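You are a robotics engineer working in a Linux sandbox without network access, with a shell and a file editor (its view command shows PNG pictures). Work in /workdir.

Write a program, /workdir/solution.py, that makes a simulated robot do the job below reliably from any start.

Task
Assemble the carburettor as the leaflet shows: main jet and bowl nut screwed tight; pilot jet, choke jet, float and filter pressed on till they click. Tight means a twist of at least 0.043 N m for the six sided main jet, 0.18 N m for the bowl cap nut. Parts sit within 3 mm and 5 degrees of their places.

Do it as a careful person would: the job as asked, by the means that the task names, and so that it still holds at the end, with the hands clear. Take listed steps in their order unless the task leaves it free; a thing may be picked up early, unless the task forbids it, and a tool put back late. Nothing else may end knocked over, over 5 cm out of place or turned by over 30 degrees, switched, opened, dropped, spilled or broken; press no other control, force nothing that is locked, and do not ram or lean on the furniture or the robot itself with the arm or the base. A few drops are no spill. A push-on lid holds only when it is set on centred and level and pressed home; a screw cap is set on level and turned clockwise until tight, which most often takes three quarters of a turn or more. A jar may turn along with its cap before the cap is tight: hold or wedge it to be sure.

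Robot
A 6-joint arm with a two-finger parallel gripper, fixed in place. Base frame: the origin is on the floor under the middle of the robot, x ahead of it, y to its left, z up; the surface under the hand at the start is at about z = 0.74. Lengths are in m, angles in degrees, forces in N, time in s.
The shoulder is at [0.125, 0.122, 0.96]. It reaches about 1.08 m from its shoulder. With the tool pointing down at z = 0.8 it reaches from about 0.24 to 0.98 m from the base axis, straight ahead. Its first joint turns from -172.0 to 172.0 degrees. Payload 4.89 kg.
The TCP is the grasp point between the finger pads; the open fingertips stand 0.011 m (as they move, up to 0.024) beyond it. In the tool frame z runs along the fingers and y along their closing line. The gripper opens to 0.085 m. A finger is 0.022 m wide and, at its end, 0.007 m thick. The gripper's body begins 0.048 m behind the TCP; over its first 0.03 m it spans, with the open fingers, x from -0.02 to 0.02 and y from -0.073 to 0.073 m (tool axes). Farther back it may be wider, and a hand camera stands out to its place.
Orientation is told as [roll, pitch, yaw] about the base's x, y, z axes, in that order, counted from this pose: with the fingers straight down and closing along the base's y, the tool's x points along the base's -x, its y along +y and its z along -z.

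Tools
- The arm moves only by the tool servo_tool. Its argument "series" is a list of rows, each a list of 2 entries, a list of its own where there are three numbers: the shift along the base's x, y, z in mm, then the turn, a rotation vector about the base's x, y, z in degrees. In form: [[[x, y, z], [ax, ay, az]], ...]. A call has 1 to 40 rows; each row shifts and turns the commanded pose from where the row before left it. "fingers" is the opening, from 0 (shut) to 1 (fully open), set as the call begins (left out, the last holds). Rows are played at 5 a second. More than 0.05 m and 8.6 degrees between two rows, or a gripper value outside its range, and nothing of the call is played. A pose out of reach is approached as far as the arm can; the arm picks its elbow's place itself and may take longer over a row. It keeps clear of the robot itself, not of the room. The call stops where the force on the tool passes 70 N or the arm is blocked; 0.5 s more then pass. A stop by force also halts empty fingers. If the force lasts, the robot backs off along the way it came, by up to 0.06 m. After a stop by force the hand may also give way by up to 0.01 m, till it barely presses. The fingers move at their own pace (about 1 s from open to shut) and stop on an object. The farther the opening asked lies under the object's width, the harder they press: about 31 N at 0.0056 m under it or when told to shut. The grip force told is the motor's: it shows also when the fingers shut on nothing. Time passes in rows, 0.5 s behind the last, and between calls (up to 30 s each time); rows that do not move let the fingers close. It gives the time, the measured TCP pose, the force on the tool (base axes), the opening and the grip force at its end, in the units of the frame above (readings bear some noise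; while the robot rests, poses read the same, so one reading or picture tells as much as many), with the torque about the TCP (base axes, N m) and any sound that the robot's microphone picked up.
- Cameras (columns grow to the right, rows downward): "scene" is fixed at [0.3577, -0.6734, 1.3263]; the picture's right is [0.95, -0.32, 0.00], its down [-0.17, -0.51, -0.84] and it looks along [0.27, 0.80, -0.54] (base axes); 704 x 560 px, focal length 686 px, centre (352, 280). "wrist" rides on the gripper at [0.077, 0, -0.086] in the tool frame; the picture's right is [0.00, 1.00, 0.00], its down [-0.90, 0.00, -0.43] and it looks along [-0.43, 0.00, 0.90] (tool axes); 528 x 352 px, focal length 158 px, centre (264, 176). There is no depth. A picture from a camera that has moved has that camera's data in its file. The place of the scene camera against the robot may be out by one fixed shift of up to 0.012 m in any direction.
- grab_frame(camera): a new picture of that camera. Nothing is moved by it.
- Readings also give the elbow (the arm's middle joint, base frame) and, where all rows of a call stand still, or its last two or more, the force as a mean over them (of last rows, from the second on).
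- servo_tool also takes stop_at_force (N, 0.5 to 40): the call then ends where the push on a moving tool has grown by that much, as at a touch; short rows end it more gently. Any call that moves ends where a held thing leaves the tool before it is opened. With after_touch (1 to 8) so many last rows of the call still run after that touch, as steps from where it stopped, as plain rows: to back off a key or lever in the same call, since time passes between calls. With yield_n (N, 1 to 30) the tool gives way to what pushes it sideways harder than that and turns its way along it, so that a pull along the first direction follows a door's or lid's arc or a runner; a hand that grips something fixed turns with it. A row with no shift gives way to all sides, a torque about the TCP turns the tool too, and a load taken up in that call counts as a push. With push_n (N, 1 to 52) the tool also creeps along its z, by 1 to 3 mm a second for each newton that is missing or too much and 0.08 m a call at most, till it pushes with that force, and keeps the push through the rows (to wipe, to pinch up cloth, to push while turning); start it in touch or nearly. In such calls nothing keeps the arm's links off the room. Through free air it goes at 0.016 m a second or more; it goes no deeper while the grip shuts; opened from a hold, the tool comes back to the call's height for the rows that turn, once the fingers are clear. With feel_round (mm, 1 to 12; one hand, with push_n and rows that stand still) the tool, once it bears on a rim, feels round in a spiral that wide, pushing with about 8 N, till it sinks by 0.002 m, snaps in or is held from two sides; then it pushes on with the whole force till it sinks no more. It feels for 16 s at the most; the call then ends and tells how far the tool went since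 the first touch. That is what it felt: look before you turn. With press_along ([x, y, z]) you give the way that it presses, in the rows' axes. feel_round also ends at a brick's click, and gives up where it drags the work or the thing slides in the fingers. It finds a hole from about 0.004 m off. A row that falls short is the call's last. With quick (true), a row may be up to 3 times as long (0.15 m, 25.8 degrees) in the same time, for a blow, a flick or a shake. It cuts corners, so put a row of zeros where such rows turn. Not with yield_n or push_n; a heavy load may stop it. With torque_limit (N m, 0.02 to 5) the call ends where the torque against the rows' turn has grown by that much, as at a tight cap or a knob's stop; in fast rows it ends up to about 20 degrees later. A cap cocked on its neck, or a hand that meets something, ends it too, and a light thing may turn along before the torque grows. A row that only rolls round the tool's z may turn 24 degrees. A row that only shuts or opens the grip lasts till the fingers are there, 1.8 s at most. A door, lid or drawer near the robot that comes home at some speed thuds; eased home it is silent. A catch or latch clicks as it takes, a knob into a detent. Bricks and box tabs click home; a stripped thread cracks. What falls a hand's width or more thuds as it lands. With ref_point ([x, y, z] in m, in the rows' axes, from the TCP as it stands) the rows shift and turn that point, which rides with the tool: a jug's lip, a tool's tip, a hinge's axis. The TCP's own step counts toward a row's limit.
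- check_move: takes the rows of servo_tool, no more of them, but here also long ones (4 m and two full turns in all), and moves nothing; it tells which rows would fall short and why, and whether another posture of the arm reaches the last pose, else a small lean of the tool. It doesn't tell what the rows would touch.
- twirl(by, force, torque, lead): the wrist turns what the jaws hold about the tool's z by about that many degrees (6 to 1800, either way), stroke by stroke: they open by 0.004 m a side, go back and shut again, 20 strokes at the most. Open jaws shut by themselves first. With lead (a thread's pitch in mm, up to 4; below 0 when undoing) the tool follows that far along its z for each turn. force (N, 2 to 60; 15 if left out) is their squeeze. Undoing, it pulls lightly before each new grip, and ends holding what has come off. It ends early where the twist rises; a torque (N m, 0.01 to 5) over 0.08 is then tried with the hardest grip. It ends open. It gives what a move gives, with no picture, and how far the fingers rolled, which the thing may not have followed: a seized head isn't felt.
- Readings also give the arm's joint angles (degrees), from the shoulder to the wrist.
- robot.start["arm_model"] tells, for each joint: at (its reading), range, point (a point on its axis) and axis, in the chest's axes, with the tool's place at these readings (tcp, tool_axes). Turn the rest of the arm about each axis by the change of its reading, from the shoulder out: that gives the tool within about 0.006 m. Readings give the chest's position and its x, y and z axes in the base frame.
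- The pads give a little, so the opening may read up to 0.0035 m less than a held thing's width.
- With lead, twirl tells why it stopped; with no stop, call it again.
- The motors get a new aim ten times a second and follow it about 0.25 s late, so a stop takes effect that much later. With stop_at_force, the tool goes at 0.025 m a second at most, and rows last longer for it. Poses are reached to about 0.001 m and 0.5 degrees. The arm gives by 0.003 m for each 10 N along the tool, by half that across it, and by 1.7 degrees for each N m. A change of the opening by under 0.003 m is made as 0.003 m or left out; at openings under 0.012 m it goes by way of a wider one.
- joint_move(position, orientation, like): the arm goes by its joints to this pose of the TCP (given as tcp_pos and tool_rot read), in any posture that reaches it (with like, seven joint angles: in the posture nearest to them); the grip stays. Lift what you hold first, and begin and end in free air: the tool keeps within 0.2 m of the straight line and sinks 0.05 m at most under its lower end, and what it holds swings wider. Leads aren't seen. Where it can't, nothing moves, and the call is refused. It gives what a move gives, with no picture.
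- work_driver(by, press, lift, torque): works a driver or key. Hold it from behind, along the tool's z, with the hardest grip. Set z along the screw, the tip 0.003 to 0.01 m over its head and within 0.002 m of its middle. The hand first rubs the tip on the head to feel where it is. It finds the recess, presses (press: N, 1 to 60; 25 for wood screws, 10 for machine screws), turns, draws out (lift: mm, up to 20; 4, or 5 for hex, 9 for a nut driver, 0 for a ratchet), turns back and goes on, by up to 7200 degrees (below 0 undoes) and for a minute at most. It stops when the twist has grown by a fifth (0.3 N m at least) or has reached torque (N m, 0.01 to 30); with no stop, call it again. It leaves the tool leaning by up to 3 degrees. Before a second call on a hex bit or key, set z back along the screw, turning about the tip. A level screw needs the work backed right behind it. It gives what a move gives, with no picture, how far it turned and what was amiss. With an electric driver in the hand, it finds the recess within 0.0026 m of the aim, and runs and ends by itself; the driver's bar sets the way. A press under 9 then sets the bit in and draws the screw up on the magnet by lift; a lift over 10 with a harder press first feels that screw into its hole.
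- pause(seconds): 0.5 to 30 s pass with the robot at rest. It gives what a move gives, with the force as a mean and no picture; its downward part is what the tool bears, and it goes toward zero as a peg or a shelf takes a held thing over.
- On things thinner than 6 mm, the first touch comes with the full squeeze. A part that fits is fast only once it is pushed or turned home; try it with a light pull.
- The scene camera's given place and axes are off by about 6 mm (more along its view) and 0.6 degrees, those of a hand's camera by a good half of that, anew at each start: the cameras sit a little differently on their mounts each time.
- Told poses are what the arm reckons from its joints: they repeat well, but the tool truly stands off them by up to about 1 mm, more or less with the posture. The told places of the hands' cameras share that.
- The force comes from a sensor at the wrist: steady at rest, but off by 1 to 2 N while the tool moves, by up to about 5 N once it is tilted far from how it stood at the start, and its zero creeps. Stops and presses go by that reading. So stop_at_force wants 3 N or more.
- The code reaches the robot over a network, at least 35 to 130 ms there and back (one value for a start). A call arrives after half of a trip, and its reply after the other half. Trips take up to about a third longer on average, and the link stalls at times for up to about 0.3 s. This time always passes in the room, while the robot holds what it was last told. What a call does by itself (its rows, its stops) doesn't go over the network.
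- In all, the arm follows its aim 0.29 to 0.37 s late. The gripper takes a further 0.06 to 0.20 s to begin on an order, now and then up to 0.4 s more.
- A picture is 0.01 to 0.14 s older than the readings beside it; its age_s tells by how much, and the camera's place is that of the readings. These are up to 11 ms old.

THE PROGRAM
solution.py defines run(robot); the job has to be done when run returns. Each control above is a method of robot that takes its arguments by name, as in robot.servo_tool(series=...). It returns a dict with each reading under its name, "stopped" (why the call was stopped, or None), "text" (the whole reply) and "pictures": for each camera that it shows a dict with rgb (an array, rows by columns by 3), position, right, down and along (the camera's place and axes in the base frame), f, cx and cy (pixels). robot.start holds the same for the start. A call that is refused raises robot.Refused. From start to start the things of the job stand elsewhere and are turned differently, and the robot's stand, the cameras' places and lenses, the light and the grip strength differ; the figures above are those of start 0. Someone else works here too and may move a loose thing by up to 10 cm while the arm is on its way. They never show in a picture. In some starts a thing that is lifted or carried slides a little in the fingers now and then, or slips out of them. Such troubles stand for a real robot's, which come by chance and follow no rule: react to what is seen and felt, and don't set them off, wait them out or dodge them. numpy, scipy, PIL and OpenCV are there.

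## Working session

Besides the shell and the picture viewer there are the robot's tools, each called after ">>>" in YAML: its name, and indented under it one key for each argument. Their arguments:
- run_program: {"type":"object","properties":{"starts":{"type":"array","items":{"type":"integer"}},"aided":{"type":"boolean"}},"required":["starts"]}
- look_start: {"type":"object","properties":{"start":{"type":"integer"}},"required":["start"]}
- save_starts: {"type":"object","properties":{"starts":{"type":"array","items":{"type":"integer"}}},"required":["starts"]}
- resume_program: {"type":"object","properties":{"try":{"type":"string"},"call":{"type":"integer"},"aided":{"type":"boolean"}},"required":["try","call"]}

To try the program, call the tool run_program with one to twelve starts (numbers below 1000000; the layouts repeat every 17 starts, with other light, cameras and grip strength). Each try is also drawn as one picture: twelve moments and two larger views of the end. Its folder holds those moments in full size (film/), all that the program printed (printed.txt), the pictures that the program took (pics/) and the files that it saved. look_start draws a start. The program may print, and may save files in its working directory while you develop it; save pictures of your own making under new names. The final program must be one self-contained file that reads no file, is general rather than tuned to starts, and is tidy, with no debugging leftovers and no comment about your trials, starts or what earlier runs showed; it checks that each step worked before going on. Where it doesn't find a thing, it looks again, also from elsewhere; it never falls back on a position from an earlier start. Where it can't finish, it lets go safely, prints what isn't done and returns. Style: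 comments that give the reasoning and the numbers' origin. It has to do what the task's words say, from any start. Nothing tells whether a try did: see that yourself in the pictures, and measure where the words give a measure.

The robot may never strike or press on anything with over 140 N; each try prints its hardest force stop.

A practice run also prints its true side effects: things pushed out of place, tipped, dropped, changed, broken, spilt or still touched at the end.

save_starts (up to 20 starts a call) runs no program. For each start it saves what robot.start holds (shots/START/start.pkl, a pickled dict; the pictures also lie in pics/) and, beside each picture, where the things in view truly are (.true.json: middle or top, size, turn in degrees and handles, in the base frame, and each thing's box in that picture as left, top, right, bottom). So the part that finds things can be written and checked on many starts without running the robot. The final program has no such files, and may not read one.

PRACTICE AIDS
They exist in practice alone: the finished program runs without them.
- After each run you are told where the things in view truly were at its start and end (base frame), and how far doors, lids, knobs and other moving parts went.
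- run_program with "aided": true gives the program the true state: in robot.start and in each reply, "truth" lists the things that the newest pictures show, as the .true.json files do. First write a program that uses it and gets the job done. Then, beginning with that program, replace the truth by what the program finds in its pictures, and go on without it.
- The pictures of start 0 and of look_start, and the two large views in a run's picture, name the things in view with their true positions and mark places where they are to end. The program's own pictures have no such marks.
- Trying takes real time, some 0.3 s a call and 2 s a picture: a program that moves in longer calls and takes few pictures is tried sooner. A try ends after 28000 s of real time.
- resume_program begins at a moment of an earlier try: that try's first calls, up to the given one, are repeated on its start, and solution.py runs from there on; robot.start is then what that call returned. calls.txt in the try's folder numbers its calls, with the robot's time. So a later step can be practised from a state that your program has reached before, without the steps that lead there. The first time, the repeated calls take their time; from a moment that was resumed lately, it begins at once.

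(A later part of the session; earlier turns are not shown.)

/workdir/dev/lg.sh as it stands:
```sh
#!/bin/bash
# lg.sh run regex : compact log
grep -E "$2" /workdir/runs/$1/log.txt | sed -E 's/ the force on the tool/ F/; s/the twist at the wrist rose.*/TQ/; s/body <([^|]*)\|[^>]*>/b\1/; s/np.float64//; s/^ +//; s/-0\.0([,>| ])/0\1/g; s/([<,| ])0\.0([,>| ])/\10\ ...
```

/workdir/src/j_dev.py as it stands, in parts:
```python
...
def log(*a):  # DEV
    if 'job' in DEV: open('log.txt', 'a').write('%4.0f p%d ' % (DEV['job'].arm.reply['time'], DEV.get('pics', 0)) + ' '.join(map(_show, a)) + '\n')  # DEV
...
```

>>> run_program:
  starts: [140,141,142,143,144,145,146,147,148,149,150,151]
  aided: true

```text
start 140: the program ran to its end; ended at 960 s after 396 calls; force stops 0; side effects: none; picture: runs/056_start140/film.png
truly, at the start (base frame, m): float needle middle [0.463, 0.003, 0.748], turned 76.0 degrees; emulsion tube middle [0.471, 0.149, 0.756], turned -100.0 degrees; bowl gasket middle [0.557, -0.123, 0.755], turned -62.0 degrees; drilled float bowl middle [0.663, -0.09, 0.756], turned 77.0 degrees; fibre washer middle [0.642, 0.173, 0.758], turned -91.0 degrees; pilot jet middle [0.755, 0.311, 0.744], turned -99.0 degrees; choke jet middle [0.555, 0.099, 0.745], turned 41.0 degrees; six sided main jet middle [0.603, 0.319, 0.744], turned -116.0 degrees; twin float middle [0.717, 0.211, 0.749], turned -35.0 degrees; bowl cap nut middle [0.834, -0.172, 0.751], turned 145.0 degrees; fuel filter middle [0.522, -0.192, 0.751], turned 0.0 degrees; jet block middle [0.618, 0.219, 0.748], turned -91.0 degrees
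truly, at the end (base frame, m): bowl gasket middle [0.65, 0.06, 0.821], turned -90.0 degrees; drilled float bowl middle [0.65, 0.06, 0.837], turned 90.0 degrees; bowl cap nut middle [0.65, 0.06, 0.866], turned 160.0 degrees; fuel filter middle [0.676, 0.01, 0.84], turned -58.0 degrees; ribbed board middle [0.557, -0.123, 0.747], turned -62.0 degrees; carburettor leaflet middle [0.923, 0.113, 0.873], turned -92.0 degrees; peg block middle [0.69, -0.21, 0.748], turned -90.0 degrees; jet block middle [0.618, 0.219, 0.748], turned -91.0 degrees; fifteen amp fuse middle [0.657, -0.34, 0.759], turned -90.0 degrees; slotted block middle [0.63, -0.385, 0.748], turned -90.0 degrees
The carburettor is assembled.

start 141: the program ran to its end; ended at 902 s after 372 calls; force stops 0; side effects: none; picture: runs/056_start141/film.png
truly, at the start (base frame, m): emulsion tube middle [0.729, 0.017, 0.756], turned 70.0 degrees; bowl gasket middle [0.541, -0.14, 0.755], turned -99.0 degrees; drilled float bowl middle [0.73, -0.211, 0.756], turned 101.0 degrees; fibre washer middle [0.608, 0.15, 0.758], turned -84.0 degrees; pilot jet middle [0.496, 0.044, 0.744], turned 86.0 degrees; choke jet middle [0.527, 0.017, 0.745], turned -107.0 degrees; six sided main jet middle [0.571, 0.269, 0.744], turned -148.0 degrees; twin float middle [0.753, 0.197, 0.749], turned -84.0 degrees; bowl cap nut middle [0.5, -0.279, 0.751], turned 23.0 degrees; fuel filter middle [0.621, -0.299, 0.751], turned 125.0 degrees; ten amp fuse middle [0.603, -0.44, 0.759], turned -90.0 degrees; thirty amp fuse middle [0.603, -0.47, 0.759], turned -90.0 degrees; ten amp fuse middle [0.603, -0.5, 0.759], turned -90.0 degrees; fifteen amp fuse middle [0.657, -0.44, 0.759], turned -90.0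 degrees; twenty amp fuse middle [0.657, -0.47, 0.759], turned -90.0 degrees; peg block middle [0.673, -0.342, 0.748], turned -86.0 degrees
truly, at the end (base frame, m): bowl gasket middle [0.65, -0.04, 0.821], turned -90.0 degrees; drilled float bowl middle [0.65, -0.04, 0.837], turned 90.0 degrees; fibre washer middle [0.65, -0.04, 0.854], turned -98.0 degrees; bowl cap nut middle [0.65, -0.04, 0.866], turned 24.0 degrees; fuel filter middle [0.676, -0.09, 0.84], turned -105.0 degrees; ribbed board middle [0.541, -0.14, 0.747], turned -99.0 degrees; carburettor leaflet middle [0.919, 0.006, 0.873], turned -87.0 degrees; peg block middle [0.673, -0.342, 0.748], turned -86.0 degrees; jet block middle [0.578, 0.192, 0.748], turned -84.0 degrees; fifteen amp fuse middle [0.657, -0.44, 0.759], turned -90.0 degrees; ten amp fuse middle [0.603, -0.44, 0.759], turned -90.0 degrees; twenty amp fuse middle [0.657, -0.47, 0.759], turned -90.0 degrees; thirty amp fuse middle [0.603, -0.47, 0.759], turned -90.0 degrees; slotted block middle [0.63, -0.485, 0.748], turned -90.0 degrees; fifteen amp fuse middle [0.657, -0.5, 0.759], turned -90.0 degrees; ten amp fuse middle [0.603, -0.5, 0.759], turned -90.0 degrees
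The carburettor is assembled.

start 142: the program ran to its end; ended at 957 s after 374 calls; force stops 0; side effects: none; picture: runs/056_start142/film.png
truly, at the start (base frame, m): emulsion tube middle [0.603, 0.069, 0.756], turned -5.0 degrees; bowl gasket middle [0.659, -0.329, 0.755], turned -99.0 degrees; drilled float bowl middle [0.598, -0.136, 0.756], turned -129.0 degrees; fibre washer middle [0.746, 0.048, 0.758], turned -93.0 degrees; pilot jet middle [0.844, -0.181, 0.744], turned -98.0 degrees; choke jet middle [0.695, -0.045, 0.745], turned -145.0 degrees; six sided main jet middle [0.68, -0.006, 0.744], turned -102.0 degrees; twin float middle [0.841, 0.01, 0.749], turned -139.0 degrees; bowl cap nut middle [0.6, -0.405, 0.751], turned -43.0 degrees; fuel filter middle [0.82, -0.504, 0.751], turned 171.0 degrees
truly, at the end (base frame, m): bowl gasket middle [0.75, -0.14, 0.821], turned -90.0 degrees; drilled float bowl middle [0.75, -0.14, 0.837], turned -90.0 degrees; fibre washer middle [0.75, -0.14, 0.854], turned -107.0 degrees; bowl cap nut middle [0.75, -0.14, 0.866], turned -32.0 degrees; fuel filter middle [0.776, -0.19, 0.84], turned -114.0 degrees; ribbed board middle [0.659, -0.329, 0.747], turned -99.0 degrees; carburettor leaflet middle [1.016, -0.159, 0.873], turned -87.0 degrees; peg block middle [0.79, -0.41, 0.748], turned -90.0 degrees; jet block middle [0.723, 0.094, 0.748], turned -93.0 degrees; fifteen amp fuse middle [0.757, -0.54, 0.759], turned -90.0 degrees; ten amp fuse middle [0.703, -0.54, 0.759], turned -90.0 degrees; twenty amp fuse middle [0.757, -0.57, 0.759], turned -90.0 degrees; thirty amp fuse middle [0.703, -0.57, 0.759], turned -90.0 degrees; slotted block middle [0.73, -0.585, 0.748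], turned -90.0 degrees; fifteen amp fuse middle [0.757, -0.6, 0.759], turned -90.0 degrees; ten amp fuse middle [0.703, -0.6, 0.759], turned -90.0 degrees
The carburettor is assembled.

start 143: the program ran to its end; ended at 1280 s after 488 calls; force stops 0; side effects: none; picture: runs/056_start143/film.png
truly, at the start (base frame, m): emulsion tube middle [0.612, 0.034, 0.756], turned -22.0 degrees; bowl gasket middle [0.621, -0.232, 0.755], turned -109.0 degrees; drilled float bowl middle [0.764, -0.23, 0.756], turned 2.0 degrees; fibre washer middle [0.764, 0.066, 0.758], turned -64.0 degrees; pilot jet middle [0.82, 0.042, 0.744], turned 71.0 degrees; choke jet middle [0.601, -0.012, 0.745], turned -141.0 degrees; twin float middle [0.637, -0.136, 0.749], turned 45.0 degrees; bowl cap nut middle [0.59, -0.364, 0.751], turned -26.0 degrees; fuel filter middle [0.832, -0.099, 0.751], turned 141.0 degrees; jet block middle [0.722, 0.096, 0.748], turned -64.0 degrees
truly, at the end (base frame, m): bowl gasket middle [0.75, -0.09, 0.821], turned -90.0 degrees; drilled float bowl middle [0.75, -0.09, 0.837], turned 90.0 degrees; bowl cap nut middle [0.75, -0.09, 0.866], turned -29.0 degrees; fuel filter middle [0.776, -0.14, 0.84], turned -70.0 degrees; ribbed board middle [0.621, -0.232, 0.747], turned -109.0 degrees; carburettor leaflet middle [0.983, -0.014, 0.873], turned -91.0 degrees; peg block middle [0.79, -0.36, 0.748], turned -90.0 degrees; jet block middle [0.722, 0.096, 0.748], turned -64.0 degrees; fifteen amp fuse middle [0.757, -0.49, 0.759], turned -90.0 degrees; ten amp fuse middle [0.703, -0.49, 0.759], turned -90.0 degrees; twenty amp fuse middle [0.757, -0.52, 0.759], turned -90.0 degrees; thirty amp fuse middle [0.703,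 -0.52, 0.759], turned -90.0 degrees; slotted block middle [0.73, -0.535, 0.748], turned -90.0 degrees; ten amp fuse middle [0.703, -0.55, 0.759], turned -90.0 degrees
needle: it was not found on the bench
The carburettor is assembled.

start 144: the program ran to its end; ended at 961 s after 395 calls; force stops 0; side effects: none; picture: runs/056_start144/film.png
truly, at the start (base frame, m): float needle middle [0.408, 0.174, 0.748], turned 118.0 degrees; emulsion tube middle [0.702, 0.057, 0.756], turned -37.0 degrees; bowl gasket middle [0.647, -0.185, 0.755], turned -100.0 degrees; drilled float bowl middle [0.773, -0.303, 0.756], turned 99.0 degrees; fibre washer middle [0.547, 0.07, 0.758], turned -75.0 degrees; pilot jet middle [0.681, 0.211, 0.744], turned 85.0 degrees; choke jet middle [0.522, -0.158, 0.745], turned 151.0 degrees; six sided main jet middle [0.704, -0.043, 0.744], turned 67.0 degrees; twin float middle [0.627, 0.119, 0.749], turned 88.0 degrees; bowl cap nut middle [0.579, -0.306, 0.751], turned 130.0 degrees; fuel filter middle [0.412, -0.123, 0.751], turned 15.0 degrees; ten amp fuse middle [0.553, -0.44, 0.759], turned -90.0 degrees; peg block middle [0.64, -0.31, 0.748], turned -90.0 degrees; thirty amp fuse middle [0.553, -0.47, 0.759], turned -90.0 degrees; ribbed board middle [0.647, -0.185, 0.747], turned -100.0 degrees; fifteen amp fuse middle [0.607, -0.44, 0.759], turned -90.0 degrees
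truly, at the end (base frame, m): bowl gasket middle [0.6, -0.04, 0.821], turned -90.0 degrees; drilled float bowl middle [0.6, -0.04, 0.837], turned 90.0 degrees; fibre washer middle [0.6, -0.039, 0.854], turned -88.0 degrees; bowl cap nut middle [0.6, -0.04, 0.866], turned 150.0 degrees; fuel filter middle [0.626, -0.09, 0.84], turned -120.0 degrees; ribbed board middle [0.647, -0.185, 0.747], turned -100.0 degrees; peg block middle [0.64, -0.31, 0.748], turned -90.0 degrees; carburettor leaflet middle [0.88, 0.016, 0.873], turned -99.0 degrees; jet block middle [0.512, 0.108, 0.748], turned -75.0 degrees; fifteen amp fuse middle [0.607, -0.44, 0.759], turned -90.0 degrees; ten amp fuse middle [0.553, -0.44, 0.759], turned -90.0 degrees; twenty amp fuse middle [0.607, -0.47, 0.759], turned -90.0 degrees; thirty amp fuse middle [0.553, -0.47, 0.759], turned -90.0 degrees; slotted block middle [0.58, -0.485, 0.748], turned -90.0 degrees; fifteen amp fuse middle [0.607, -0.5, 0.759], turned -90.0 degrees; ten amp fuse middle [0.553, -0.5, 0.759], turned -90.0 degrees
filter: the fingers did not close on it
The carburettor is assembled.

start 145: the program ran to its end; ended at 961 s after 399 calls; force stops 0; side effects: none; picture: runs/056_start145/film.png
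truly, at the start (base frame, m): emulsion tube middle [0.52, -0.043, 0.756], turned 52.0 degrees; bowl gasket middle [0.606, -0.153, 0.755], turned -76.0 degrees; drilled float bowl middle [0.765, -0.163, 0.756], turned 115.0 degrees; fibre washer middle [0.606, 0.037, 0.758], turned -121.0 degrees; pilot jet middle [0.604, 0.209, 0.744], turned -66.0 degrees; choke jet middle [0.699, -0.188, 0.745], turned 61.0 degrees; six sided main jet middle [0.753, 0.293, 0.744], turned 84.0 degrees; twin float middle [0.604, 0.273, 0.749], turned 106.0 degrees; bowl cap nut middle [0.535, -0.135, 0.751], turned -116.0 degrees; fuel filter middle [0.69, -0.247, 0.751], turned -152.0 degrees; ribbed board middle [0.606, -0.153, 0.747], turned -76.0 degrees; ten amp fuse middle [0.653, -0.44, 0.759], turned -90.0 degrees; thirty amp fuse middle [0.653, -0.47, 0.759], turned -90.0 degrees; peg block middle [0.74, -0.31, 0.748], turned -90.0 degrees; fifteen amp fuse middle [0.707, -0.44, 0.759], turned -90.0 degrees; ten amp fuse middle [0.653, -0.5, 0.759], turned -90.0 degrees
truly, at the end (base frame, m): bowl gasket middle [0.7, -0.04, 0.821], turned -90.0 degrees; drilled float bowl middle [0.7, -0.04, 0.837], turned 90.0 degrees; bowl cap nut middle [0.7, -0.04, 0.866], turned -88.0 degrees; fuel filter middle [0.726, -0.09, 0.84], turned -60.0 degrees; ribbed board middle [0.606, -0.153, 0.747], turned -76.0 degrees; peg block middle [0.74, -0.31, 0.748], turned -90.0 degrees; carburettor leaflet middle [0.98, 0.016, 0.873], turned -101.0 degrees; jet block middle [0.608, 0.089, 0.748], turned -121.0 degrees; fifteen amp fuse middle [0.707, -0.44, 0.759], turned -90.0 degrees; ten amp fuse middle [0.653, -0.44, 0.759], turned -90.0 degrees; twenty amp fuse middle [0.707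, -0.47, 0.759], turned -90.0 degrees; thirty amp fuse middle [0.653, -0.47, 0.759], turned -90.0 degrees; slotted block middle [0.68, -0.485, 0.748], turned -90.0 degrees; fifteen amp fuse middle [0.707, -0.5, 0.759], turned -90.0 degrees; ten amp fuse middle [0.653, -0.5, 0.759], turned -90.0 degrees
choke jet: the fingers did not close on it
The carburettor is assembled.

start 146: the program ran to its end; ended at 1132 s after 474 calls; force stops 0; side effects: none; picture: runs/056_start146/film.png
truly, at the start (base frame, m): float needle middle [0.574, -0.187, 0.748], turned -95.0 degrees; emulsion tube middle [0.592, -0.031, 0.756], turned 61.0 degrees; bowl gasket middle [0.59, -0.279, 0.755], turned -101.0 degrees; drilled float bowl middle [0.495, -0.051, 0.756], turned 28.0 degrees; fibre washer middle [0.702, 0.069, 0.758], turned -56.0 degrees; pilot jet middle [0.573, -0.071, 0.744], turned -107.0 degrees; choke jet middle [0.737, -0.084, 0.745], turned -61.0 degrees; six sided main jet middle [0.563, -0.156, 0.744], turned -28.0 degrees; twin float middle [0.525, 0.227, 0.749], turned -156.0 degrees; bowl cap nut middle [0.659, -0.293, 0.751], turned 81.0 degrees; fuel filter middle [0.457, -0.136, 0.751], turned -173.0 degrees; jet block middle [0.656, 0.092, 0.748], turned -56.0 degrees
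truly, at the end (base frame, m): bowl gasket middle [0.65, -0.09, 0.821], turned -90.0 degrees; drilled float bowl middle [0.65, -0.09, 0.837], turned 90.0 degrees; fibre washer middle [0.65, -0.09, 0.854], turned -82.0 degrees; bowl cap nut middle [0.65, -0.09, 0.866], turned -156.0 degrees; fuel filter middle [0.676, -0.14, 0.84], turned -55.0 degrees; ribbed board middle [0.59, -0.279, 0.747], turned -101.0 degrees; peg block middle [0.691, -0.363, 0.748], turned -86.0 degrees; carburettor leaflet middle [0.92, 0.0, 0.873], turned -92.0 degrees; jet block middle [0.656, 0.092, 0.748], turned -56.0 degrees
nut: it slipped out of the fingers
The carburettor is assembled.

start 147: the program ran to its end; ended at 1061 s after 451 calls; force stops 0; side effects: none; picture: runs/056_start147/film.png
truly, at the start (base frame, m): float needle middle [0.601, 0.151, 0.748], turned 121.0 degrees; emulsion tube middle [0.708, 0.11, 0.756], turned -74.0 degrees; bowl gasket middle [0.678, -0.147, 0.755], turned -70.0 degrees; drilled float bowl middle [0.8, -0.148, 0.756], turned 60.0 degrees; fibre washer middle [0.7, 0.169, 0.758], turned -114.0 degrees; pilot jet middle [0.656, 0.053, 0.744], turned -21.0 degrees; choke jet middle [0.646, 0.091, 0.745], turned -87.0 degrees; six sided main jet middle [0.599, -0.127, 0.744], turned -63.0 degrees; twin float middle [0.872, 0.298, 0.749], turned -161.0 degrees; bowl cap nut middle [0.583, -0.003, 0.751], turned -116.0 degrees; fuel filter middle [0.866, -0.018, 0.751], turned 71.0 degrees; ribbed board middle [0.678, -0.147, 0.747], turned -70.0 degrees
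truly, at the end (base frame, m): bowl gasket middle [0.75, 0.01, 0.821], turned -90.0 degrees; drilled float bowl middle [0.75, 0.01, 0.837], turned 90.0 degrees; fibre washer middle [0.749, 0.01, 0.854], turned -114.0 degrees; bowl cap nut middle [0.75, 0.01, 0.866], turned -149.0 degrees; fuel filter middle [0.776, -0.04, 0.84], turned -60.0 degrees; ribbed board middle [0.678, -0.147, 0.747], turned -70.0 degrees; carburettor leaflet middle [1.009, -0.058, 0.873], turned -88.0 degrees; peg block middle [0.79, -0.26, 0.748], turned -90.0 degrees; jet block middle [0.696, 0.22, 0.748], turned -114.0 degrees; fifteen amp fuse middle [0.757, -0.39, 0.759], turned -90.0 degrees; ten amp fuse middle [0.703, -0.39, 0.759], turned -90.0 degrees; twenty amp fuse middle [0.757, -0.42, 0.759], turned -90.0 degrees; thirty amp fuse middle [0.703, -0.42, 0.759], turned -90.0 degrees; slotted block middle [0.73, -0.435, 0.748], turned -90.0 degrees; fifteen amp fuse middle [0.757, -0.45, 0.759], turned -90.0 degrees
tube: it slipped out of the fingers
tube: it is not felt in its place
tube: it is not felt in its place
The carburettor is assembled.

start 148: the program ran to its end; ended at 1017 s after 449 calls; force stops 0; side effects: none; picture: runs/056_start148/film.png
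truly, at the start (base frame, m): emulsion tube middle [0.658, -0.165, 0.756], turned 153.0 degrees; bowl gasket middle [0.537, -0.287, 0.755], turned -111.0 degrees; drilled float bowl middle [0.542, -0.413, 0.756], turned 85.0 degrees; fibre washer middle [0.51, -0.037, 0.758], turned -92.0 degrees; pilot jet middle [0.412, 0.107, 0.744], turned -79.0 degrees; six sided main jet middle [0.559, 0.11, 0.744], turned 27.0 degrees; twin float middle [0.654, -0.306, 0.749], turned 172.0 degrees; bowl cap nut middle [0.454, -0.287, 0.751], turned 54.0 degrees; fuel filter middle [0.456, -0.123, 0.751], turned -62.0 degrees; jet block middle [0.487, 0.009, 0.748], turned -92.0 degrees
truly, at the end (base frame, m): bowl gasket middle [0.6, -0.14, 0.821], turned -90.0 degrees; drilled float bowl middle [0.6, -0.14, 0.837], turned 90.0 degrees; bowl cap nut middle [0.6, -0.14, 0.866], turned 78.0 degrees; fuel filter middle [0.626, -0.19, 0.84], turned -58.0 degrees; ribbed board middle [0.537, -0.287, 0.747], turned -111.0 degrees; carburettor leaflet middle [0.875, -0.194, 0.873], turned -78.0 degrees; peg block middle [0.64, -0.41, 0.748], turned -90.0 degrees; jet block middle [0.487, 0.009, 0.748], turned -92.0 degrees; fifteen amp fuse middle [0.607, -0.54, 0.759], turned -90.0 degrees; ten amp fuse middle [0.553, -0.54, 0.759], turned -90.0 degrees; twenty amp fuse middle [0.607, -0.57, 0.759], turned -90.0 degrees; slotted block middle [0.58, -0.585, 0.748], turned -90.0 degrees; fifteen amp fuse middle [0.607, -0.6, 0.759], turned -90.0 degrees
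float: it did not click
bowl: it slipped out of the fingers
washer: it slipped out of the fingers
The carburettor is assembled.

start 149: the program ran to its end; ended at 1245 s after 487 calls; force stops 0; side effects: none; picture: runs/056_start149/film.png
truly, at the start (base frame, m): float needle middle [0.606, -0.443, 0.748], turned 83.0 degrees; emulsion tube middle [0.688, -0.072, 0.756], turned -28.0 degrees; bowl gasket middle [0.349, -0.375, 0.755], turned -145.0 degrees; drilled float bowl middle [0.452, -0.265, 0.756], turned 30.0 degrees; fibre washer middle [0.572, -0.238, 0.758], turned -142.0 degrees; pilot jet middle [0.693, -0.302, 0.744], turned 70.0 degrees; choke jet middle [0.652, -0.318, 0.745], turned -122.0 degrees; six sided main jet middle [0.49, -0.357, 0.75], turned 135.0 degrees; twin float middle [0.778, -0.296, 0.749], turned -136.0 degrees; bowl cap nut middle [0.341, -0.532, 0.751], turned -49.0 degrees; fuel filter middle [0.491, -0.464, 0.751], turned 150.0 degrees; jet block middle [0.592, -0.191, 0.748], turned -142.0 degrees
truly, at the end (base frame, m): bowl gasket middle [0.537, -0.382, 0.821], turned -135.0 degrees; drilled float bowl middle [0.537, -0.382, 0.837], turned 45.0 degrees; bowl cap nut middle [0.537, -0.382, 0.866], turned -2.0 degrees; fuel filter middle [0.52, -0.436, 0.84], turned -177.0 degrees; carburettor leaflet middle [0.674, -0.591, 0.873], turned -137.0 degrees; ribbed board middle [0.349, -0.375, 0.747], turned -145.0 degrees; peg block middle [0.375, -0.601, 0.748], turned -135.0 degrees; jet block middle [0.592, -0.191, 0.748], turned -142.0 degrees
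needle: it slipped out of the fingers
nut: it slipped out of the fingers
The carburettor is assembled.

start 150: the program ran to its end; ended at 942 s after 376 calls; force stops 0; side effects: none; picture: runs/056_start150/film.png
truly, at the start (base frame, m): float needle middle [0.447, -0.125, 0.748], turned 154.0 degrees; emulsion tube middle [0.699, 0.185, 0.756], turned -124.0 degrees; bowl gasket middle [0.52, -0.233, 0.755], turned -69.0 degrees; drilled float bowl middle [0.668, 0.067, 0.756], turned -66.0 degrees; fibre washer middle [0.505, -0.04, 0.758], turned -106.0 degrees; pilot jet middle [0.59, 0.084, 0.744], turned 173.0 degrees; choke jet middle [0.485, -0.138, 0.745], turned 142.0 degrees; six sided main jet middle [0.595, -0.194, 0.744], turned 79.0 degrees; twin float middle [0.558, 0.144, 0.749], turned 175.0 degrees; bowl cap nut middle [0.496, -0.37, 0.751], turned 83.0 degrees; fuel filter middle [0.611, -0.404, 0.751], turned -4.0 degrees; ten amp fuse middle [0.553, -0.49, 0.759], turned -90.0 degrees; thirty amp fuse middle [0.553, -0.52, 0.759], turned -90.0 degrees; ten amp fuse middle [0.553, -0.55, 0.759], turned -90.0 degrees; fifteen amp fuse middle [0.607, -0.49, 0.759], turned -90.0 degrees; twenty amp fuse middle [0.607, -0.52, 0.759], turned -90.0 degrees
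truly, at the end (base frame, m): bowl gasket middle [0.6, -0.089, 0.821], turned -90.0 degrees; drilled float bowl middle [0.6, -0.09, 0.837], turned -90.0 degrees; fibre washer middle [0.599, -0.09, 0.854], turned -121.0 degrees; bowl cap nut middle [0.6, -0.09, 0.866], turned 76.0 degrees; fuel filter middle [0.626, -0.14, 0.84], turned -91.0 degrees; carburettor leaflet middle [0.855, -0.163, 0.873], turned -81.0 degrees; ribbed board middle [0.52, -0.233, 0.747], turned -69.0 degrees; peg block middle [0.64, -0.36, 0.748], turned -90.0 degrees; jet block middle [0.494, 0.011, 0.748], turned -106.0 degrees; fifteen amp fuse middle [0.607, -0.49, 0.759], turned -90.0 degrees; ten amp fuse middle [0.553, -0.49, 0.759], turned -90.0 degrees; twenty amp fuse middle [0.607, -0.52, 0.759], turned -90.0 degrees; slotted block middle [0.58, -0.535, 0.748], turned -90.0 degrees; fifteen amp fuse middle [0.607, -0.55, 0.759], turned -90.0 degrees
The carburettor is assembled.

start 151: the program ran to its end; ended at 974 s after 389 calls; force stops 0; side effects: none; picture: runs/056_start151/film.png
truly, at the start (base frame, m): emulsion tube middle [0.508, -0.019, 0.756], turned 170.0 degrees; bowl gasket middle [0.527, -0.16, 0.755], turned -83.0 degrees; drilled float bowl middle [0.623, -0.116, 0.756], turned -62.0 degrees; fibre washer middle [0.54, 0.116, 0.758], turned -90.0 degrees; pilot jet middle [0.523, 0.041, 0.744], turned -90.0 degrees; choke jet middle [0.414, -0.022, 0.745], turned 158.0 degrees; six sided main jet middle [0.477, -0.035, 0.744], turned 174.0 degrees; twin float middle [0.659, 0.133, 0.749], turned 148.0 degrees; bowl cap nut middle [0.51, -0.339, 0.751], turned -72.0 degrees; fuel filter middle [0.706, -0.037, 0.751],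 turned 102.0 degrees; carburettor leaflet middle [0.852, 0.061, 0.873], turned -89.0 degrees; jet block middle [0.515, 0.161, 0.748], turned -90.0 degrees; ribbed board middle [0.527, -0.16, 0.747], turned -83.0 degrees
truly, at the end (base frame, m): bowl gasket middle [0.6, 0.01, 0.821], turned -90.0 degrees; drilled float bowl middle [0.6, 0.01, 0.837], turned -90.0 degrees; bowl cap nut middle [0.6, 0.01, 0.866], turned -88.0 degrees; fuel filter middle [0.626, -0.04, 0.84], turned -62.0 degrees; ribbed board middle [0.527, -0.16, 0.747], turned -83.0 degrees; carburettor leaflet middle [0.852, 0.061, 0.873], turned -89.0 degrees; peg block middle [0.64, -0.26, 0.748], turned -90.0 degrees; jet block middle [0.515, 0.161, 0.748], turned -90.0 degrees; fifteen amp fuse middle [0.607, -0.39, 0.759], turned -90.0 degrees; ten amp fuse middle [0.553, -0.39, 0.759], turned -90.0 degrees; twenty amp fuse middle [0.607, -0.42, 0.759], turned -90.0 degrees; thirty amp fuse middle [0.553, -0.42, 0.759], turned -90.0 degrees; slotted block middle [0.58, -0.435, 0.748], turned -90.0 degrees; fifteen amp fuse middle [0.607, -0.45, 0.759], turned -90.0 degrees; ten amp fuse middle [0.553, -0.45, 0.759], turned -90.0 degrees
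The carburettor is assembled.
```

```bash
cd /workdir; echo 143; dev/lg.sh 056_start143 'needle|survey' 150 | cut -c1-230 | head -50; echo 147; dev/lg.sh 056_start147 'tube|hemmed' 170 | grep -v survey | head -40; echo 148;  dev/lg.sh 056_start148 'float|push|hemmed|aimed' 170 | grep -v survey | sed -n '/plan float/,/done float/p' | head -40
```

```text
143
50 p15 survey {'body': [751.0, -90.0], 'leaflet': [984.0, -14.0], 'other leaflet': [991.0, -774.0], 'fuse block': [731.0, -537.0], 'jet block': [723.0
204 p27   see needle [0.4, 0.39, 0.27, 0.25]
234 p31   see needle [0.37, 0.09, 0.07, 0.06]
256 p35   see needle [0.34, 0.07, 0.05, 0.04]
299 p45   see needle [0.35, 0.27, 0.27, 0.13]
350 p55   see needle [0.31, 0.27, 0.13, 0.07]
398 p65   see needle [0.26, 0.21, 0.15, 0.1]
398 p65 TROUBLE needle it was not found on the bench
446 p75   see needle [0.36, 0.36, 0.22, 0.1]
446 p75 plan needle <53.6,-52.8,0|0,0.0,-0.2> ((1.8), 0) TRUE -1.4,0.5,-0.5 tilt 0
465 p76 last look needle None 
474 p76 grip needle 4.80 32.40
482 p78 hover needle b0.3,0.1,-0.1 TRUE -0.9,0.2,-0.6 tilt 1
486 p78 offer needle 0.00 0 <0.3,0.3,4.7|0.1,0.2,0.1> 0.3,0.4,2.1 None
500 p78 feel needle 0.27  F
502 p78 done needle
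147
263 p36   see tube [0.7, 0.26, 0.11, 0.09]
263 p36 plan tube <-41.0,99.3,0|0.0,0,0.7> ((4.5), 0) TRUE 0.2,0.7,-0.1 tilt 0
270 p37 last look tube 0.69 TRUE 0.2,0.7,-0.1 tilt 0
279 p37 grip tube 10.10 36.90
284 p38 TROUBLE tube it slipped out of the fingers
284 p39 SLIP tube <-10.0,22.9,129.6|0,0.4,-11.4> TRUE -35.4,10.0,-136.7 tilt 90
293 p39 feel tube -4.15 None
293 p39 TROUBLE tube it is not felt in its place
312 p43   see tube [0.59, 0.5, 0.49, 0.41]
312 p43 plan tube <-31.0,28.0,9.4|-14.0,-84.6,-15.1> ((3.8), 2) TRUE 0.9,-0.2,-1.7 tilt 90
322 p44 last look tube 0.53 TRUE 0.9,-0.2,-1.7 tilt 90
329 p44 grip tube 10.90 36.90
340 p46 hover tube b0.0,0.1,0 TRUE -2.9,6.0,-0.3 tilt 16
350 p46 offer tube 0.00 0 <-2.3,-0.6,11.0|-0.6,-0.1,0> -2.1,3.7,2.6 None
362 p46 feel tube -4.70 None
362 p46 TROUBLE tube it is not felt in its place
393 p54   see tube [0.62, 0.61, 0.48, 0.48]
393 p54 plan tube <3.1,22.3,87.4|31.8,-81.1,34.4> None TRUE 1.3,0.4,-0.7 tilt 87
410 p55 last look tube 0.63 TRUE 1.3,0.4,-0.7 tilt 87
419 p55 grip tube 32.40 36.80
431 p56 laid tube 0.15
441 p58   see tube [0.67, 0.52, 0.34, 0.27]
441 p58 plan tube <-104.1,60.0,3.4|-2.6,-85.4,-2.8> ((4.5), 2) TRUE 1.0,0.5,-0.7 tilt 87
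444 p59 last look tube 0.59 TRUE 1.0,0.5,-0.7 tilt 87
453 p59 grip tube 10.10 36.60
463 p61 hover tube b0.2,-0.1,0 TRUE -0.1,0.2,-0.4 tilt 2
471 p61 offer tube 0.00 0 <-0.5,0.1,8.6|-0.6,1.0,0> 0.7,0.8,-0.3 None
485 p61 feel tube -0.15  F
487 p61 done tube
148
458 p42 plan float <53.1,-167.2,0|0,0,171.0> ((4.3), 0) TRUE -0.4,0.4,-0.1 tilt 0
463 p43 last look float 0.60 TRUE -0.4,0.4,-0.1 tilt 0
471 p43 grip float 46.00 42.20
481 p45 hover float b0,0,-0.2 TRUE -0.6,0.6,-4.4 tilt 5
485 p45 aimed <0,0.1,9.2|0.7,0.1,0.2>
487 p45 offer float 0.00 0 <0.1,0.9,6.2|0.7,0.1,0.2> -0.2,0.5,0.9  F
493 p45 hemmed True
496 p45 push 18 5.80 0
499 p45 push 26 4.80 0
503 p45 push 34 2.50 0
503 p45 TROUBLE float it did not click
514 p45 laid float 5.90
523 p47   see float [0.57, 0.51, 0.33, 0.32]
523 p47 plan float <21.3,160.5,0|0.0,0,-0.1> ((4.2), 0) TRUE -0.6,-0.6,-0.1 tilt 0
540 p48 last look float 0.61 TRUE -0.6,-0.6,-0.1 tilt 0
548 p48 grip float 46.00 42.90
558 p50 hover float b0,0.2,-0.2 TRUE -0.3,0.3,0.3 tilt 0
563 p50 aimed <0.4,-0.5,8.8|-0.7,-0.1,-0.2>
566 p50 offer float 0.00 0 <0.1,0.3,1.9|-0.3,-0.1,-0.3> 0.7,0.2,4.3 None
568 p50 push 18 0.57 1
571 p50 done float
```

```bash
cd /workdir && cat > dev/t58.py <<'E'
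import glob,re,numpy as np,sys
for n in ('main jet','nut'):
    R=[]
    for r in sorted(glob.glob('runs/'+sys.argv[1]+'/log.txt')):
        L=[l for l in open(r) if re.search(r'(twirl|feel|done) '+n,l)]
        tw=[re.search(r'twirl '+n+r' (\S+) (\S+) (.*)',l) for l in L if 'twirl' in l]
        if not tw: continue
        last=[l for l in L if 'feel' in l][-1:]
        R.append((r[5:8]+r[14:-8],[round(float(m.group(2))) for m in tw],float(tw[-1].group(1).split(',')[2]),float(re.search(r'feel '+n+r' (\S+)',last[0]).group(1)) if last else None))
    print(n,'total',sorted(sum(x[1]) for x in R)); print('feel',sorted(round(x[3],1) for x in R if x[3] is not None))
    print([x for x in R if len(x[1])!=4 or x[1][-1]>12])
E
python3 dev/t58.py '05[2346]*'; grep -h "push " runs/05[2346]*/log.txt | awk '{print $4,$6}' | sort | uniq -c; grep -l crack runs/05*/calls.txt runs/05*/log.txt
```

```text
main jet total [1022, 1023, 1035, 1037, 1038, 1038, 1039, 1039, 1040, 1040, 1040, 1040, 1040, 1041, 1042, 1055, 1056, 1056, 1057, 1058, 1059, 1059, 1060, 1063, 1071, 1072, 1072, 1072, 1072, 1072, 1072, 1072, 1072, 1072, 1073, 1073, 1079, 1083, 1093, 1095, 1102]
feel [-0.6, -0.3, -0.2, -0.2, -0.1, -0.1, -0.1, -0.1, -0.1, 0.0, -0.0, 0.0, -0.0, 0.0, 0.1, 0.1, 0.1, 0.1, 0.1, 0.1, 0.2, 0.2, 0.3, 0.3, 0.4, 0.4, 0.4, 0.4, 0.5, 0.5, 0.5, 0.5, 0.5, 0.6, 0.6, 0.6, 0.6, 0.6, 0.8, 0.8, 0.9]
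[]
nut total [1039, 1057, 1065, 1069, 1069, 1070, 1070, 1070, 1070, 1071, 1071, 1071, 1071, 1071, 1072, 1072, 1072, 1073, 1073, 1073, 1075, 1075, 1079, 1079, 1079, 1080, 1080, 1080, 1081, 1081, 1081, 1081, 1082, 1082, 1082, 1082, 1083, 1089, 1103]
feel [-0.3, -0.2, -0.2, -0.2, -0.2, -0.1, -0.1, -0.1, 0.0, 0.0, -0.0, 0.0, 0.1, 0.1, 0.1, 0.2, 0.2, 0.2, 0.2, 0.2, 0.2, 0.2, 0.3, 0.3, 0.3, 0.3, 0.4, 0.4, 0.5, 0.5, 0.6, 0.7, 0.7, 0.7, 0.7, 0.8, 0.8, 0.9, 0.9]
[]
     10 18 0
    155 18 1
      1 26 0
      9 26 1
      1 34 0
```

```bash
cd /workdir && cat src/e_vision.py
```

```text
# ---------------------------------------------------------------------------
# Pictures.
# ---------------------------------------------------------------------------

def ramp(x, a, b):
    return np.clip((x - a) / (b - a), 0, 1)


def colour_maps(rgb):
    """For each colour name, how much each pixel looks like it (0 to 1).

    Hues are taken as ratios, so that shadows don't count. Grey, black and white are
    told from the blue bench by its own colour nearby, which lamps wash out in places.
    """
    r, g, b = cv2.GaussianBlur(rgb.astype(np.float32), (0, 0), 0.6).transpose(2, 0, 1)
    total = r + g + b + 20
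    warm, green = (r - b) / total, (g - (r + b) / 2) / total
    bench = ramp(warm, -0.055, -0.085) * ramp(np.abs(green), 0.05, 0.035) * ramp(total, 80, 140)
    # Grey metal in the shade is bluish too, but half as much as the bench, by ratio and by difference.
    if (bench > 0.5).any():
        bench *= np.maximum(*(ramp(x / np.median(x[bench > 0.5]), 0.5, 0.7) for x in (warm, r - b)))

    def on_bench(values):
        sums = np.dstack([values * bench, bench])
        small = cv2.resize(sums, None, fx=0.25, fy=0.25, interpolation=cv2.INTER_AREA)
        small = cv2.GaussianBlur(small, (0, 0), 2.5) + 0.02 * small.mean((0, 1)) + 1e-6
        return cv2.resize(small[..., 0] / small[..., 1], rgb.shape[1::-1])

    other = ramp(warm / np.minimum(on_bench(warm), -0.07), 0.75, 0.45)
    light = total / on_bench(total)
    hue = np.degrees(np.arctan2(green + 0.003, warm + 0.04))
    plain = ramp(np.hypot(warm + 0.02, 1.5 * green), 0.11, 0.07)
    yellow = ramp(warm, -0.01, 0.06) * ramp(hue, 2, 7) * ramp(hue, 65, 45)
    brown = ramp(warm, 0.0, 0.06) * ramp(hue, -17, -12) * ramp(hue, 7, 2)
    glare = ramp(np.minimum(r, b), 215, 245)
    # Under a lamp the red channel clips first, which turns orange into pale yellow.
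    clipped = ramp(r, 215, 240) * ramp(warm, 0.0, 0.06) * ramp(hue, -20, -14) * ramp(hue, 30, 22)
    # Polished steel mirrors what it lies on, so it often shows only as a streak darker or lighter than that.
    streak = ramp(np.abs(np.log(total / (3.1 * cv2.medianBlur((total / 3.1).astype(np.uint8), 15)))), 0.06, 0.2)
    return {'bench': 1 - other,
            'red': ramp(warm, 0.02, 0.1) * ramp(hue, -11, -16),
            'pink': ramp((r - g) / total, -0.025, 0.025),   # a red speck, blurred into the bench
            'orange': np.maximum(ramp(warm, 0.03, 0.13) * ramp(hue, -20, -14) * ramp(hue, 8, 3)
                                 * ramp(light, 0.7, 1.0), clipped),
            'wood': brown * ramp(light, 1.4, 1.1),
            'pine': np.maximum(ramp(warm, 0.05, 0.12) * ramp(hue, -6, -1) * ramp(light, 0.8, 1.1),
                               ramp(r, 215, 240) * ramp(warm, -0.02, 0.02) * ramp(hue, -6, -1)),
            'brass': np.maximum(yellow, 0.7 * glare),
            'cream': np.maximum(yellow * ramp(light, 0.5, 0.9), glare),
            'green': ramp(green, 0.03, 0.08) * ramp(hue, 45, 65),
            'grey': other * plain * ramp(light, 0.25, 0.45),
            'steel': np.maximum(other * plain * ramp(cv2.GaussianBlur(other, (0, 0), 6), 0.95, 0.8),
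                                streak * np.maximum(1 - other, plain)),
            'white': other * plain * ramp(light, 0.8, 1.1),
            'black': np.maximum(other * plain * ramp(light, 1.0, 0.7), ramp(light, 0.45, 0.3))}


def fill(canvas, pixels, value):
    hull = cv2.convexHull(np.round(np.clip(pixels, -1e4, 1e4) * 16).astype(np.int32))
    cv2.fillConvexPoly(canvas, hull, value, shift=4)


class Camera:
    """What is learnt of a camera: how it truly sits against its told place."""

    def __init__(self):
        self.correction = np.eye(4)


class View:
    """One picture. `hand` is (tool pose, opening) for the wrist camera, whose view the fingers cut."""

    def __init__(self, picture, camera, hand=None):
        self.camera, self.hand = camera, hand
        self.told = shift(*np.array(picture['position']) * 1000)
        axes = np.column_stack([picture['right'], picture['down'], picture['along']])
        self.told[:3, :3] = Rotation.from_matrix(axes).as_matrix()
        self.f, self.centre = picture['f'], np.array([picture['cx'], picture['cy']]) - 0.5
        self.rgb = np.asarray(picture['rgb'])
        self.size = np.array(self.rgb.shape[1::-1])
        self.colours = {name: (m * 255).astype(np.uint8) for name, m in colour_maps(self.rgb).items()}
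        self.open = np.ones(self.rgb.shape[:2], np.uint8)
        if hand:
            tool, opening = hand
            for limits in hand_boxes(opening)[:8]:
                corners = apply(inv(self.pose) @ tool, box(*limits[:6]))
                corners[:, 2] = np.maximum(corners[:, 2], 5)
                fill(self.open, self.pixels(corners), 0)

    @property
    def pose(self):
        return self.told @ self.camera.correction

    @property
    def eye(self):
        return self.pose[:3, 3]

    def pixels(self, local):
        return self.centre + self.f * local[..., :2] / local[..., 2:]

    def on_plane(self, pixels, z):
        """The points at height z that show at these pixels."""
        rays = np.c_[(pixels - self.centre) / self.f, np.ones(len(pixels))] @ self.pose[:3, :3].T
        return self.eye + rays * (z - self.eye[2]) / np.minimum(rays[:, 2:], -1e-3)

    def lookup(self, image, points):
        """The image's values where the points show; 0 outside the picture and behind the fingers."""
        local = apply(inv(self.pose), points)
        uv = self.pixels(local).round()
        inside = (local[:, 2] > 20) & (uv >= 0).all(1) & (uv < self.size).all(1)
        u, v = (uv * inside[:, None]).astype(int).T
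        return image[v, u] * inside * self.open[v, u]

    def grain(self, point):
        """Millimetres a pixel at this point."""
        ray = point - self.eye
        return np.maximum(ray @ self.pose[:3, 2], 0.4 * norm(ray)) ** 1.5 / norm(ray) ** 0.5 / self.f

    def sees(self, point):
        return bool(self.lookup(self.open, point[None])[0])


def hidden(points, eye, others):
    """Which points are hidden from the eye by one of the other things, [(shape, pose), ...]."""
    out = np.zeros(len(points), bool)
    middle = points.mean(0)
    reach = norm(points - middle).max()
    for shape, pose in others:
        centre = apply(pose, shape.middle)
        along = np.clip((centre - middle) @ (eye - middle) / norm(eye - middle) ** 2, 0, 1)
        if norm(middle + along * (eye - middle) - centre) < reach + shape.radius:
            out |= shape.hides(apply(inv(pose), points), apply(inv(pose), eye))
    return out


def unclaimed(view, colour, others, on_boards=True):
    """The pixels where none of the other things could be taken for this colour, or hides it."""
    clear, tops = np.ones((2, *view.open.shape), np.uint8)
    for shape, pose in others:
        local = apply(inv(view.pose) @ pose, shape.corners)
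        local[:, 2] = np.maximum(local[:, 2], 5)
        pixels = view.pixels(local)
        for (own, corners), span in zip(shape.solids, shape.spans):
            # A part still shows where it lies on the red plate or a board. Their shaded sides look grey.
            if own != colour and own in ('red', 'wood') and np.ptp(corners, axis=0)[:2].min() > 30:
                if colour in ('steel', 'grey', 'black'):
                    fill(tops, pixels[span], 0)
                    fill(tops, pixels[span][corners[:, 2] == corners[:, 2].max()], int(on_boards))
            elif own != 'wood' or colour not in ('red', 'orange'):
                fill(clear, pixels[span], 0)
    return cv2.erode(clear * tops, np.ones((5, 5)))


class Patch:
    """The piece of a picture round a thing, redrawn as if the camera looked straight at it."""

    HALF = 30   # pixels; the thing's radius takes 22 of them

    def __init__(self, view, shape, pose, slide=0.0, others=()):
        self.shape, self.eye = shape, view.eye
        self.middle = apply(pose, shape.middle)
        ahead = (self.middle - self.eye) / norm(self.middle - self.eye)
        right = np.cross(view.pose[:3, 1], ahead)
        right /= norm(right)
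        self.axes = np.column_stack([right, np.cross(ahead, right), ahead])
        scale = (shape.radius + 1) / 22
        self.f = norm(self.middle - self.eye) / scale
        self.slide = int(slide / scale)
        half = self.HALF + self.slide
        grid = np.dstack([*np.mgrid[-half:half + 1, -half:half + 1][::-1], np.full((2 * half + 1,) * 2, self.f)])
        rays = grid @ self.axes.T
        local = rays @ view.pose[:3, :3]
        local[..., 2] = np.maximum(local[..., 2], 1e-3)
        uv = view.pixels(local).astype(np.float32)
        self.open = cv2.remap(view.open, uv, None, cv2.INTER_NEAREST).astype(np.float32)
        # Only what stands higher than the thing can hide it.
        top = apply(pose, shape.corners)[:, 2].max()
        taller = [(s, p) for s, p in others if apply(p, s.corners)[:, 2].max() > top + 1]
        if taller and top < self.eye[2] - 20:
            few = cv2.resize(rays, (24, 24)).reshape(-1, 3)
            points = self.eye + few * (top - self.eye[2]) / np.minimum(few[:, 2:], -0.05 * self.f)
            shown = ~hidden(points, self.eye, taller).reshape(24, 24)
            self.open *= cv2.resize(shown.astype(np.float32), self.open.shape) > 0.8
        self.colours = sorted({colour for colour, _ in shape.solids})
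        self.maps = [(cv2.remap(view.colours[c], uv, None, cv2.INTER_LINEAR) / np.float32(255) - 0.5) * self.open
                     for c in self.colours]
        # The rim that has to be of another colour lies just outside the picture's blur.
        blur = view.grain(self.middle) / scale
        self.inner, self.outer = (cv2.getStructuringElement(cv2.MORPH_ELLIPSE, (2 * int(r) + 1,) * 2)
                                  for r in (min(0.7 * blur + 0.5, 4), min(max(2 * blur + 1.5, 3), 7)))

    def match(self, pose):
        """Slides the thing's outline over the patch.

        Returns the best fit (1 = right colours inside and none of them round it), the share
        of the thing that shows, and the pose moved to there.
        """
        labels = np.zeros((2 * self.HALF + 1,) * 2, np.uint8)
        T = inv(pose)
        eye = apply(T, self.eye)
        local = (apply(pose, self.shape.corners) - self.eye) @ self.axes
        uv = self.HALF + self.f * local[:, :2] / np.maximum(local[:, 2:], 1)
        for k in self.shape.back_to_front(eye):
            fill(labels, uv[self.shape.spans[k]], 1 + self.colours.index(self.shape.solids[k][0]))
        body = (labels > 0).astype(np.uint8)
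        outside = 1 - cv2.dilate(body, self.inner)
        score, weights = 0.0, 0.0
        for k, colour_map in enumerate(self.maps):
            inside = (labels == k + 1).astype(np.uint8)
            rim = cv2.dilate(inside, self.outer) * outside
            weight = np.sqrt(inside.sum())
            if weight:
                mask = inside / inside.sum() - rim / rim.sum() if rim.any() else 2 * inside / inside.sum()
                score = score + weight * cv2.matchTemplate(colour_map, mask.astype(np.float32), cv2.TM_CCORR)
                weights += weight
        if not weights:
            return 0.0, 0.0, pose
        v, u = np.unravel_index(score.argmax(), score.shape)
        around = cv2.dilate(body, self.outer)
        shown = (self.open[v:v + len(body), u:u + len(body)] * around).sum() / around.sum()
        ray = self.axes @ (u - self.slide, v - self.slide, self.f)
        moved = self.eye + ray * (self.middle[2] - self.eye[2]) / min(ray[2], -1e-3) - self.middle
        return score[v, u] / weights / max(shown, 0.5), shown, shift(*moved * (self.slide > 0)) @ pose


def find_edges(rgb, pixels, normals, density, reach):
    """For each pixel: how far along its normal the picture's edge lies, and a weight for that.

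    The whole outline is first slid, by up to `reach` pixels, to where it meets the most edges;
    each pixel then takes the edge nearest to there, which keeps it off neighbouring edges.
    """
    image = cv2.GaussianBlur(rgb.astype(np.float32), (0, 0), 0.5)
    steps = np.arange(-reach - 3, reach + 3.01, 0.5)
    profile = 0
    for sideways in (-0.7, 0, 0.7):
        start = pixels + sideways * normals[:, ::-1] * (1, -1)
        at = (start[:, None] + steps[:, None] * normals[:, None]).astype(np.float32)
        profile = profile + cv2.remap(image, at, None, cv2.INTER_CUBIC, borderMode=cv2.BORDER_REPLICATE) / 3
    slope = norm(profile[:, 2:] - profile[:, :-2])
    a, b, c = slope[:, :-2], slope[:, 1:-1], slope[:, 2:]
    steps, each = steps[2:-2], np.arange(len(pixels))
    slides = np.mgrid[-reach:reach + 0.1:0.5, -reach:reach + 0.1:0.5].reshape(2, -1).T
    slides = slides[norm(slides) <= reach]
    met = np.sqrt(b)[each, np.round(2 * (slides @ normals.T - steps[0])).astype(int)] @ density
    common = normals @ slides[(met * (1 - 0.05 * (norm(slides) / max(reach, 1)) ** 2)).argmax()]
    width = 0.8 + 0.15 * reach
    merit = (b >= a) * (b > c) * np.sqrt(b) * np.exp(-0.5 * ((steps - common[:, None]) / width) ** 2)
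    best = each, merit.argmax(1)
    a, b, c = a[best], b[best], c[best]
    offset = steps[best[1]] + np.clip(0.25 * (a - c) / np.minimum(a - 2 * b + c, -1e-6), -0.5, 0.5)
    return offset, density * ramp(b, 4, 20) * (merit[best] > 0.1) / (1 + ((offset - common) / (width - 0.45)) ** 2)


def edge_errors(view, camera_pose, shape, pose, reach, others):
    """Edge points of the thing, the picture's offsets from them (px), their weights and gradients."""
    eye = camera_pose[:3, 3]
    index = shape.seen_edges(apply(inv(pose), eye))
    points = apply(pose, shape.points[index])
    keep = view.lookup(cv2.erode(view.open, np.ones((5, 5)), borderValue=0), points) > 0
    if keep.any():
        keep[keep] = ~hidden(points[keep], eye, others)
    if keep.sum() < 6:
        return None
    index, points = index[keep], points[keep]
    local = apply(inv(camera_pose), points)
    uv = view.pixels(local)
    run = view.pixels(local + 0.1 * shape.tangents[index] @ (inv(camera_pose) @ pose)[:3, :3].T) - uv
    normals = run[:, ::-1] * (1, -1) / np.maximum(norm(run), 1e-6)[:, None]
    # Samples that crowd into one pixel tell no more than one does.
    density = np.minimum(norm(run) * 10 * shape.spacing, 1)
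    offset, weight = find_edges(view.rgb, uv, normals, density, reach)
    gradient = np.c_[normals, -(normals * local[:, :2]).sum(1) / local[:, 2]] * view.f / local[:, 2:]
    return points, local, offset, weight, gradient, density


def likeness(views, shape, pose, others=()):
    """How well the pictures show the thing at this pose, from 0 to 1: by its colours, and by
    the share of its edges that are where they should be. Near and whole views count most.
    None where no view shows it."""
    total = weights = 0.0
    for view in views:
        found = edge_errors(view, view.pose, shape, pose, 0, others)
        if found is not None:
            colours, shown, _ = Patch(view, shape, pose, others=others).match(pose)
            weight = max(shown - 0.3, 0) / view.grain(apply(pose, shape.middle)) ** 2
            score = 0.55 * colours + 0.45 * found[3].sum() / found[5].sum()
            # Down on the bench, any dark corner of another thing would pass for the needle.
            if shape is SHAPES['needle'] and pose[2, 3] < TABLE + 60:
                near = [(s, p) for s, p in others if norm(apply(p, s.middle) - pose[:3, 3]) < s.radius + 60]
                score *= 0.4 + 0.6 * view.lookup(unclaimed(view, 'steel', near), found[0]).mean()
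            total += weight * score
            weights += weight
    return total / weights if weights > 0 else None


def refine(views, shape, pose, freedom, reaches=(2, 1, 0, 0), others=(), frame=None, calibrate=False):
    """Moves the thing till its edges lie on those of the pictures (Gauss-Newton).

    `freedom` tells how far it may be off: along and about the axes of `frame` (the base's
    by default), in mm and degrees. Each view may be off by 0.3 mm, as the arm's told poses are.
    With `calibrate`, the place of the views' camera on its mount is fitted too.
    """
    axes = (np.eye(4) if frame is None else frame)[:3, :3]
    spread = np.r_[freedom, np.repeat([4.0, 0.5], 3) if calibrate else np.zeros(6),
                   np.tile(np.repeat([0.3, 0.05], 3), len(views))]
    stiffness = 1 / np.maximum(spread, 1e-4) ** 2
    moved = np.zeros(len(spread))
    for reach in reaches:
        A, b = np.diag(stiffness), -stiffness * moved
        middle = apply(pose, shape.middle)
        for k, view in enumerate(views):
            own = slice(12 + 6 * k, 18 + 6 * k)
            camera_pose = view.pose @ twist(moved[own])
            found = edge_errors(view, camera_pose, shape, pose, reach, others)
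            if found is None:
                continue
            points, local, offset, weight, gradient, _ = found
            push = gradient @ camera_pose[:3, :3].T
            J = np.zeros((len(points), len(spread)))
            J[:, :6] = np.c_[push @ axes, np.radians(np.cross(points - middle, push)) @ axes]
            J[:, 6:12] = J[:, own] = -np.c_[gradient, np.radians(np.cross(local, gradient))]
            weight = weight / 0.5 ** 2
            A += J.T @ (J * weight[:, None])
            b += J.T @ (offset * weight)
        step = np.linalg.solve(A, b)
        moved += step
        pose = shift(*middle + axes @ step[:3]) @ turn(*axes @ step[3:6]) @ shift(*-middle) @ pose
        if calibrate:
            views[0].camera.correction = views[0].camera.correction @ twist(step[6:12])
    return pose
```

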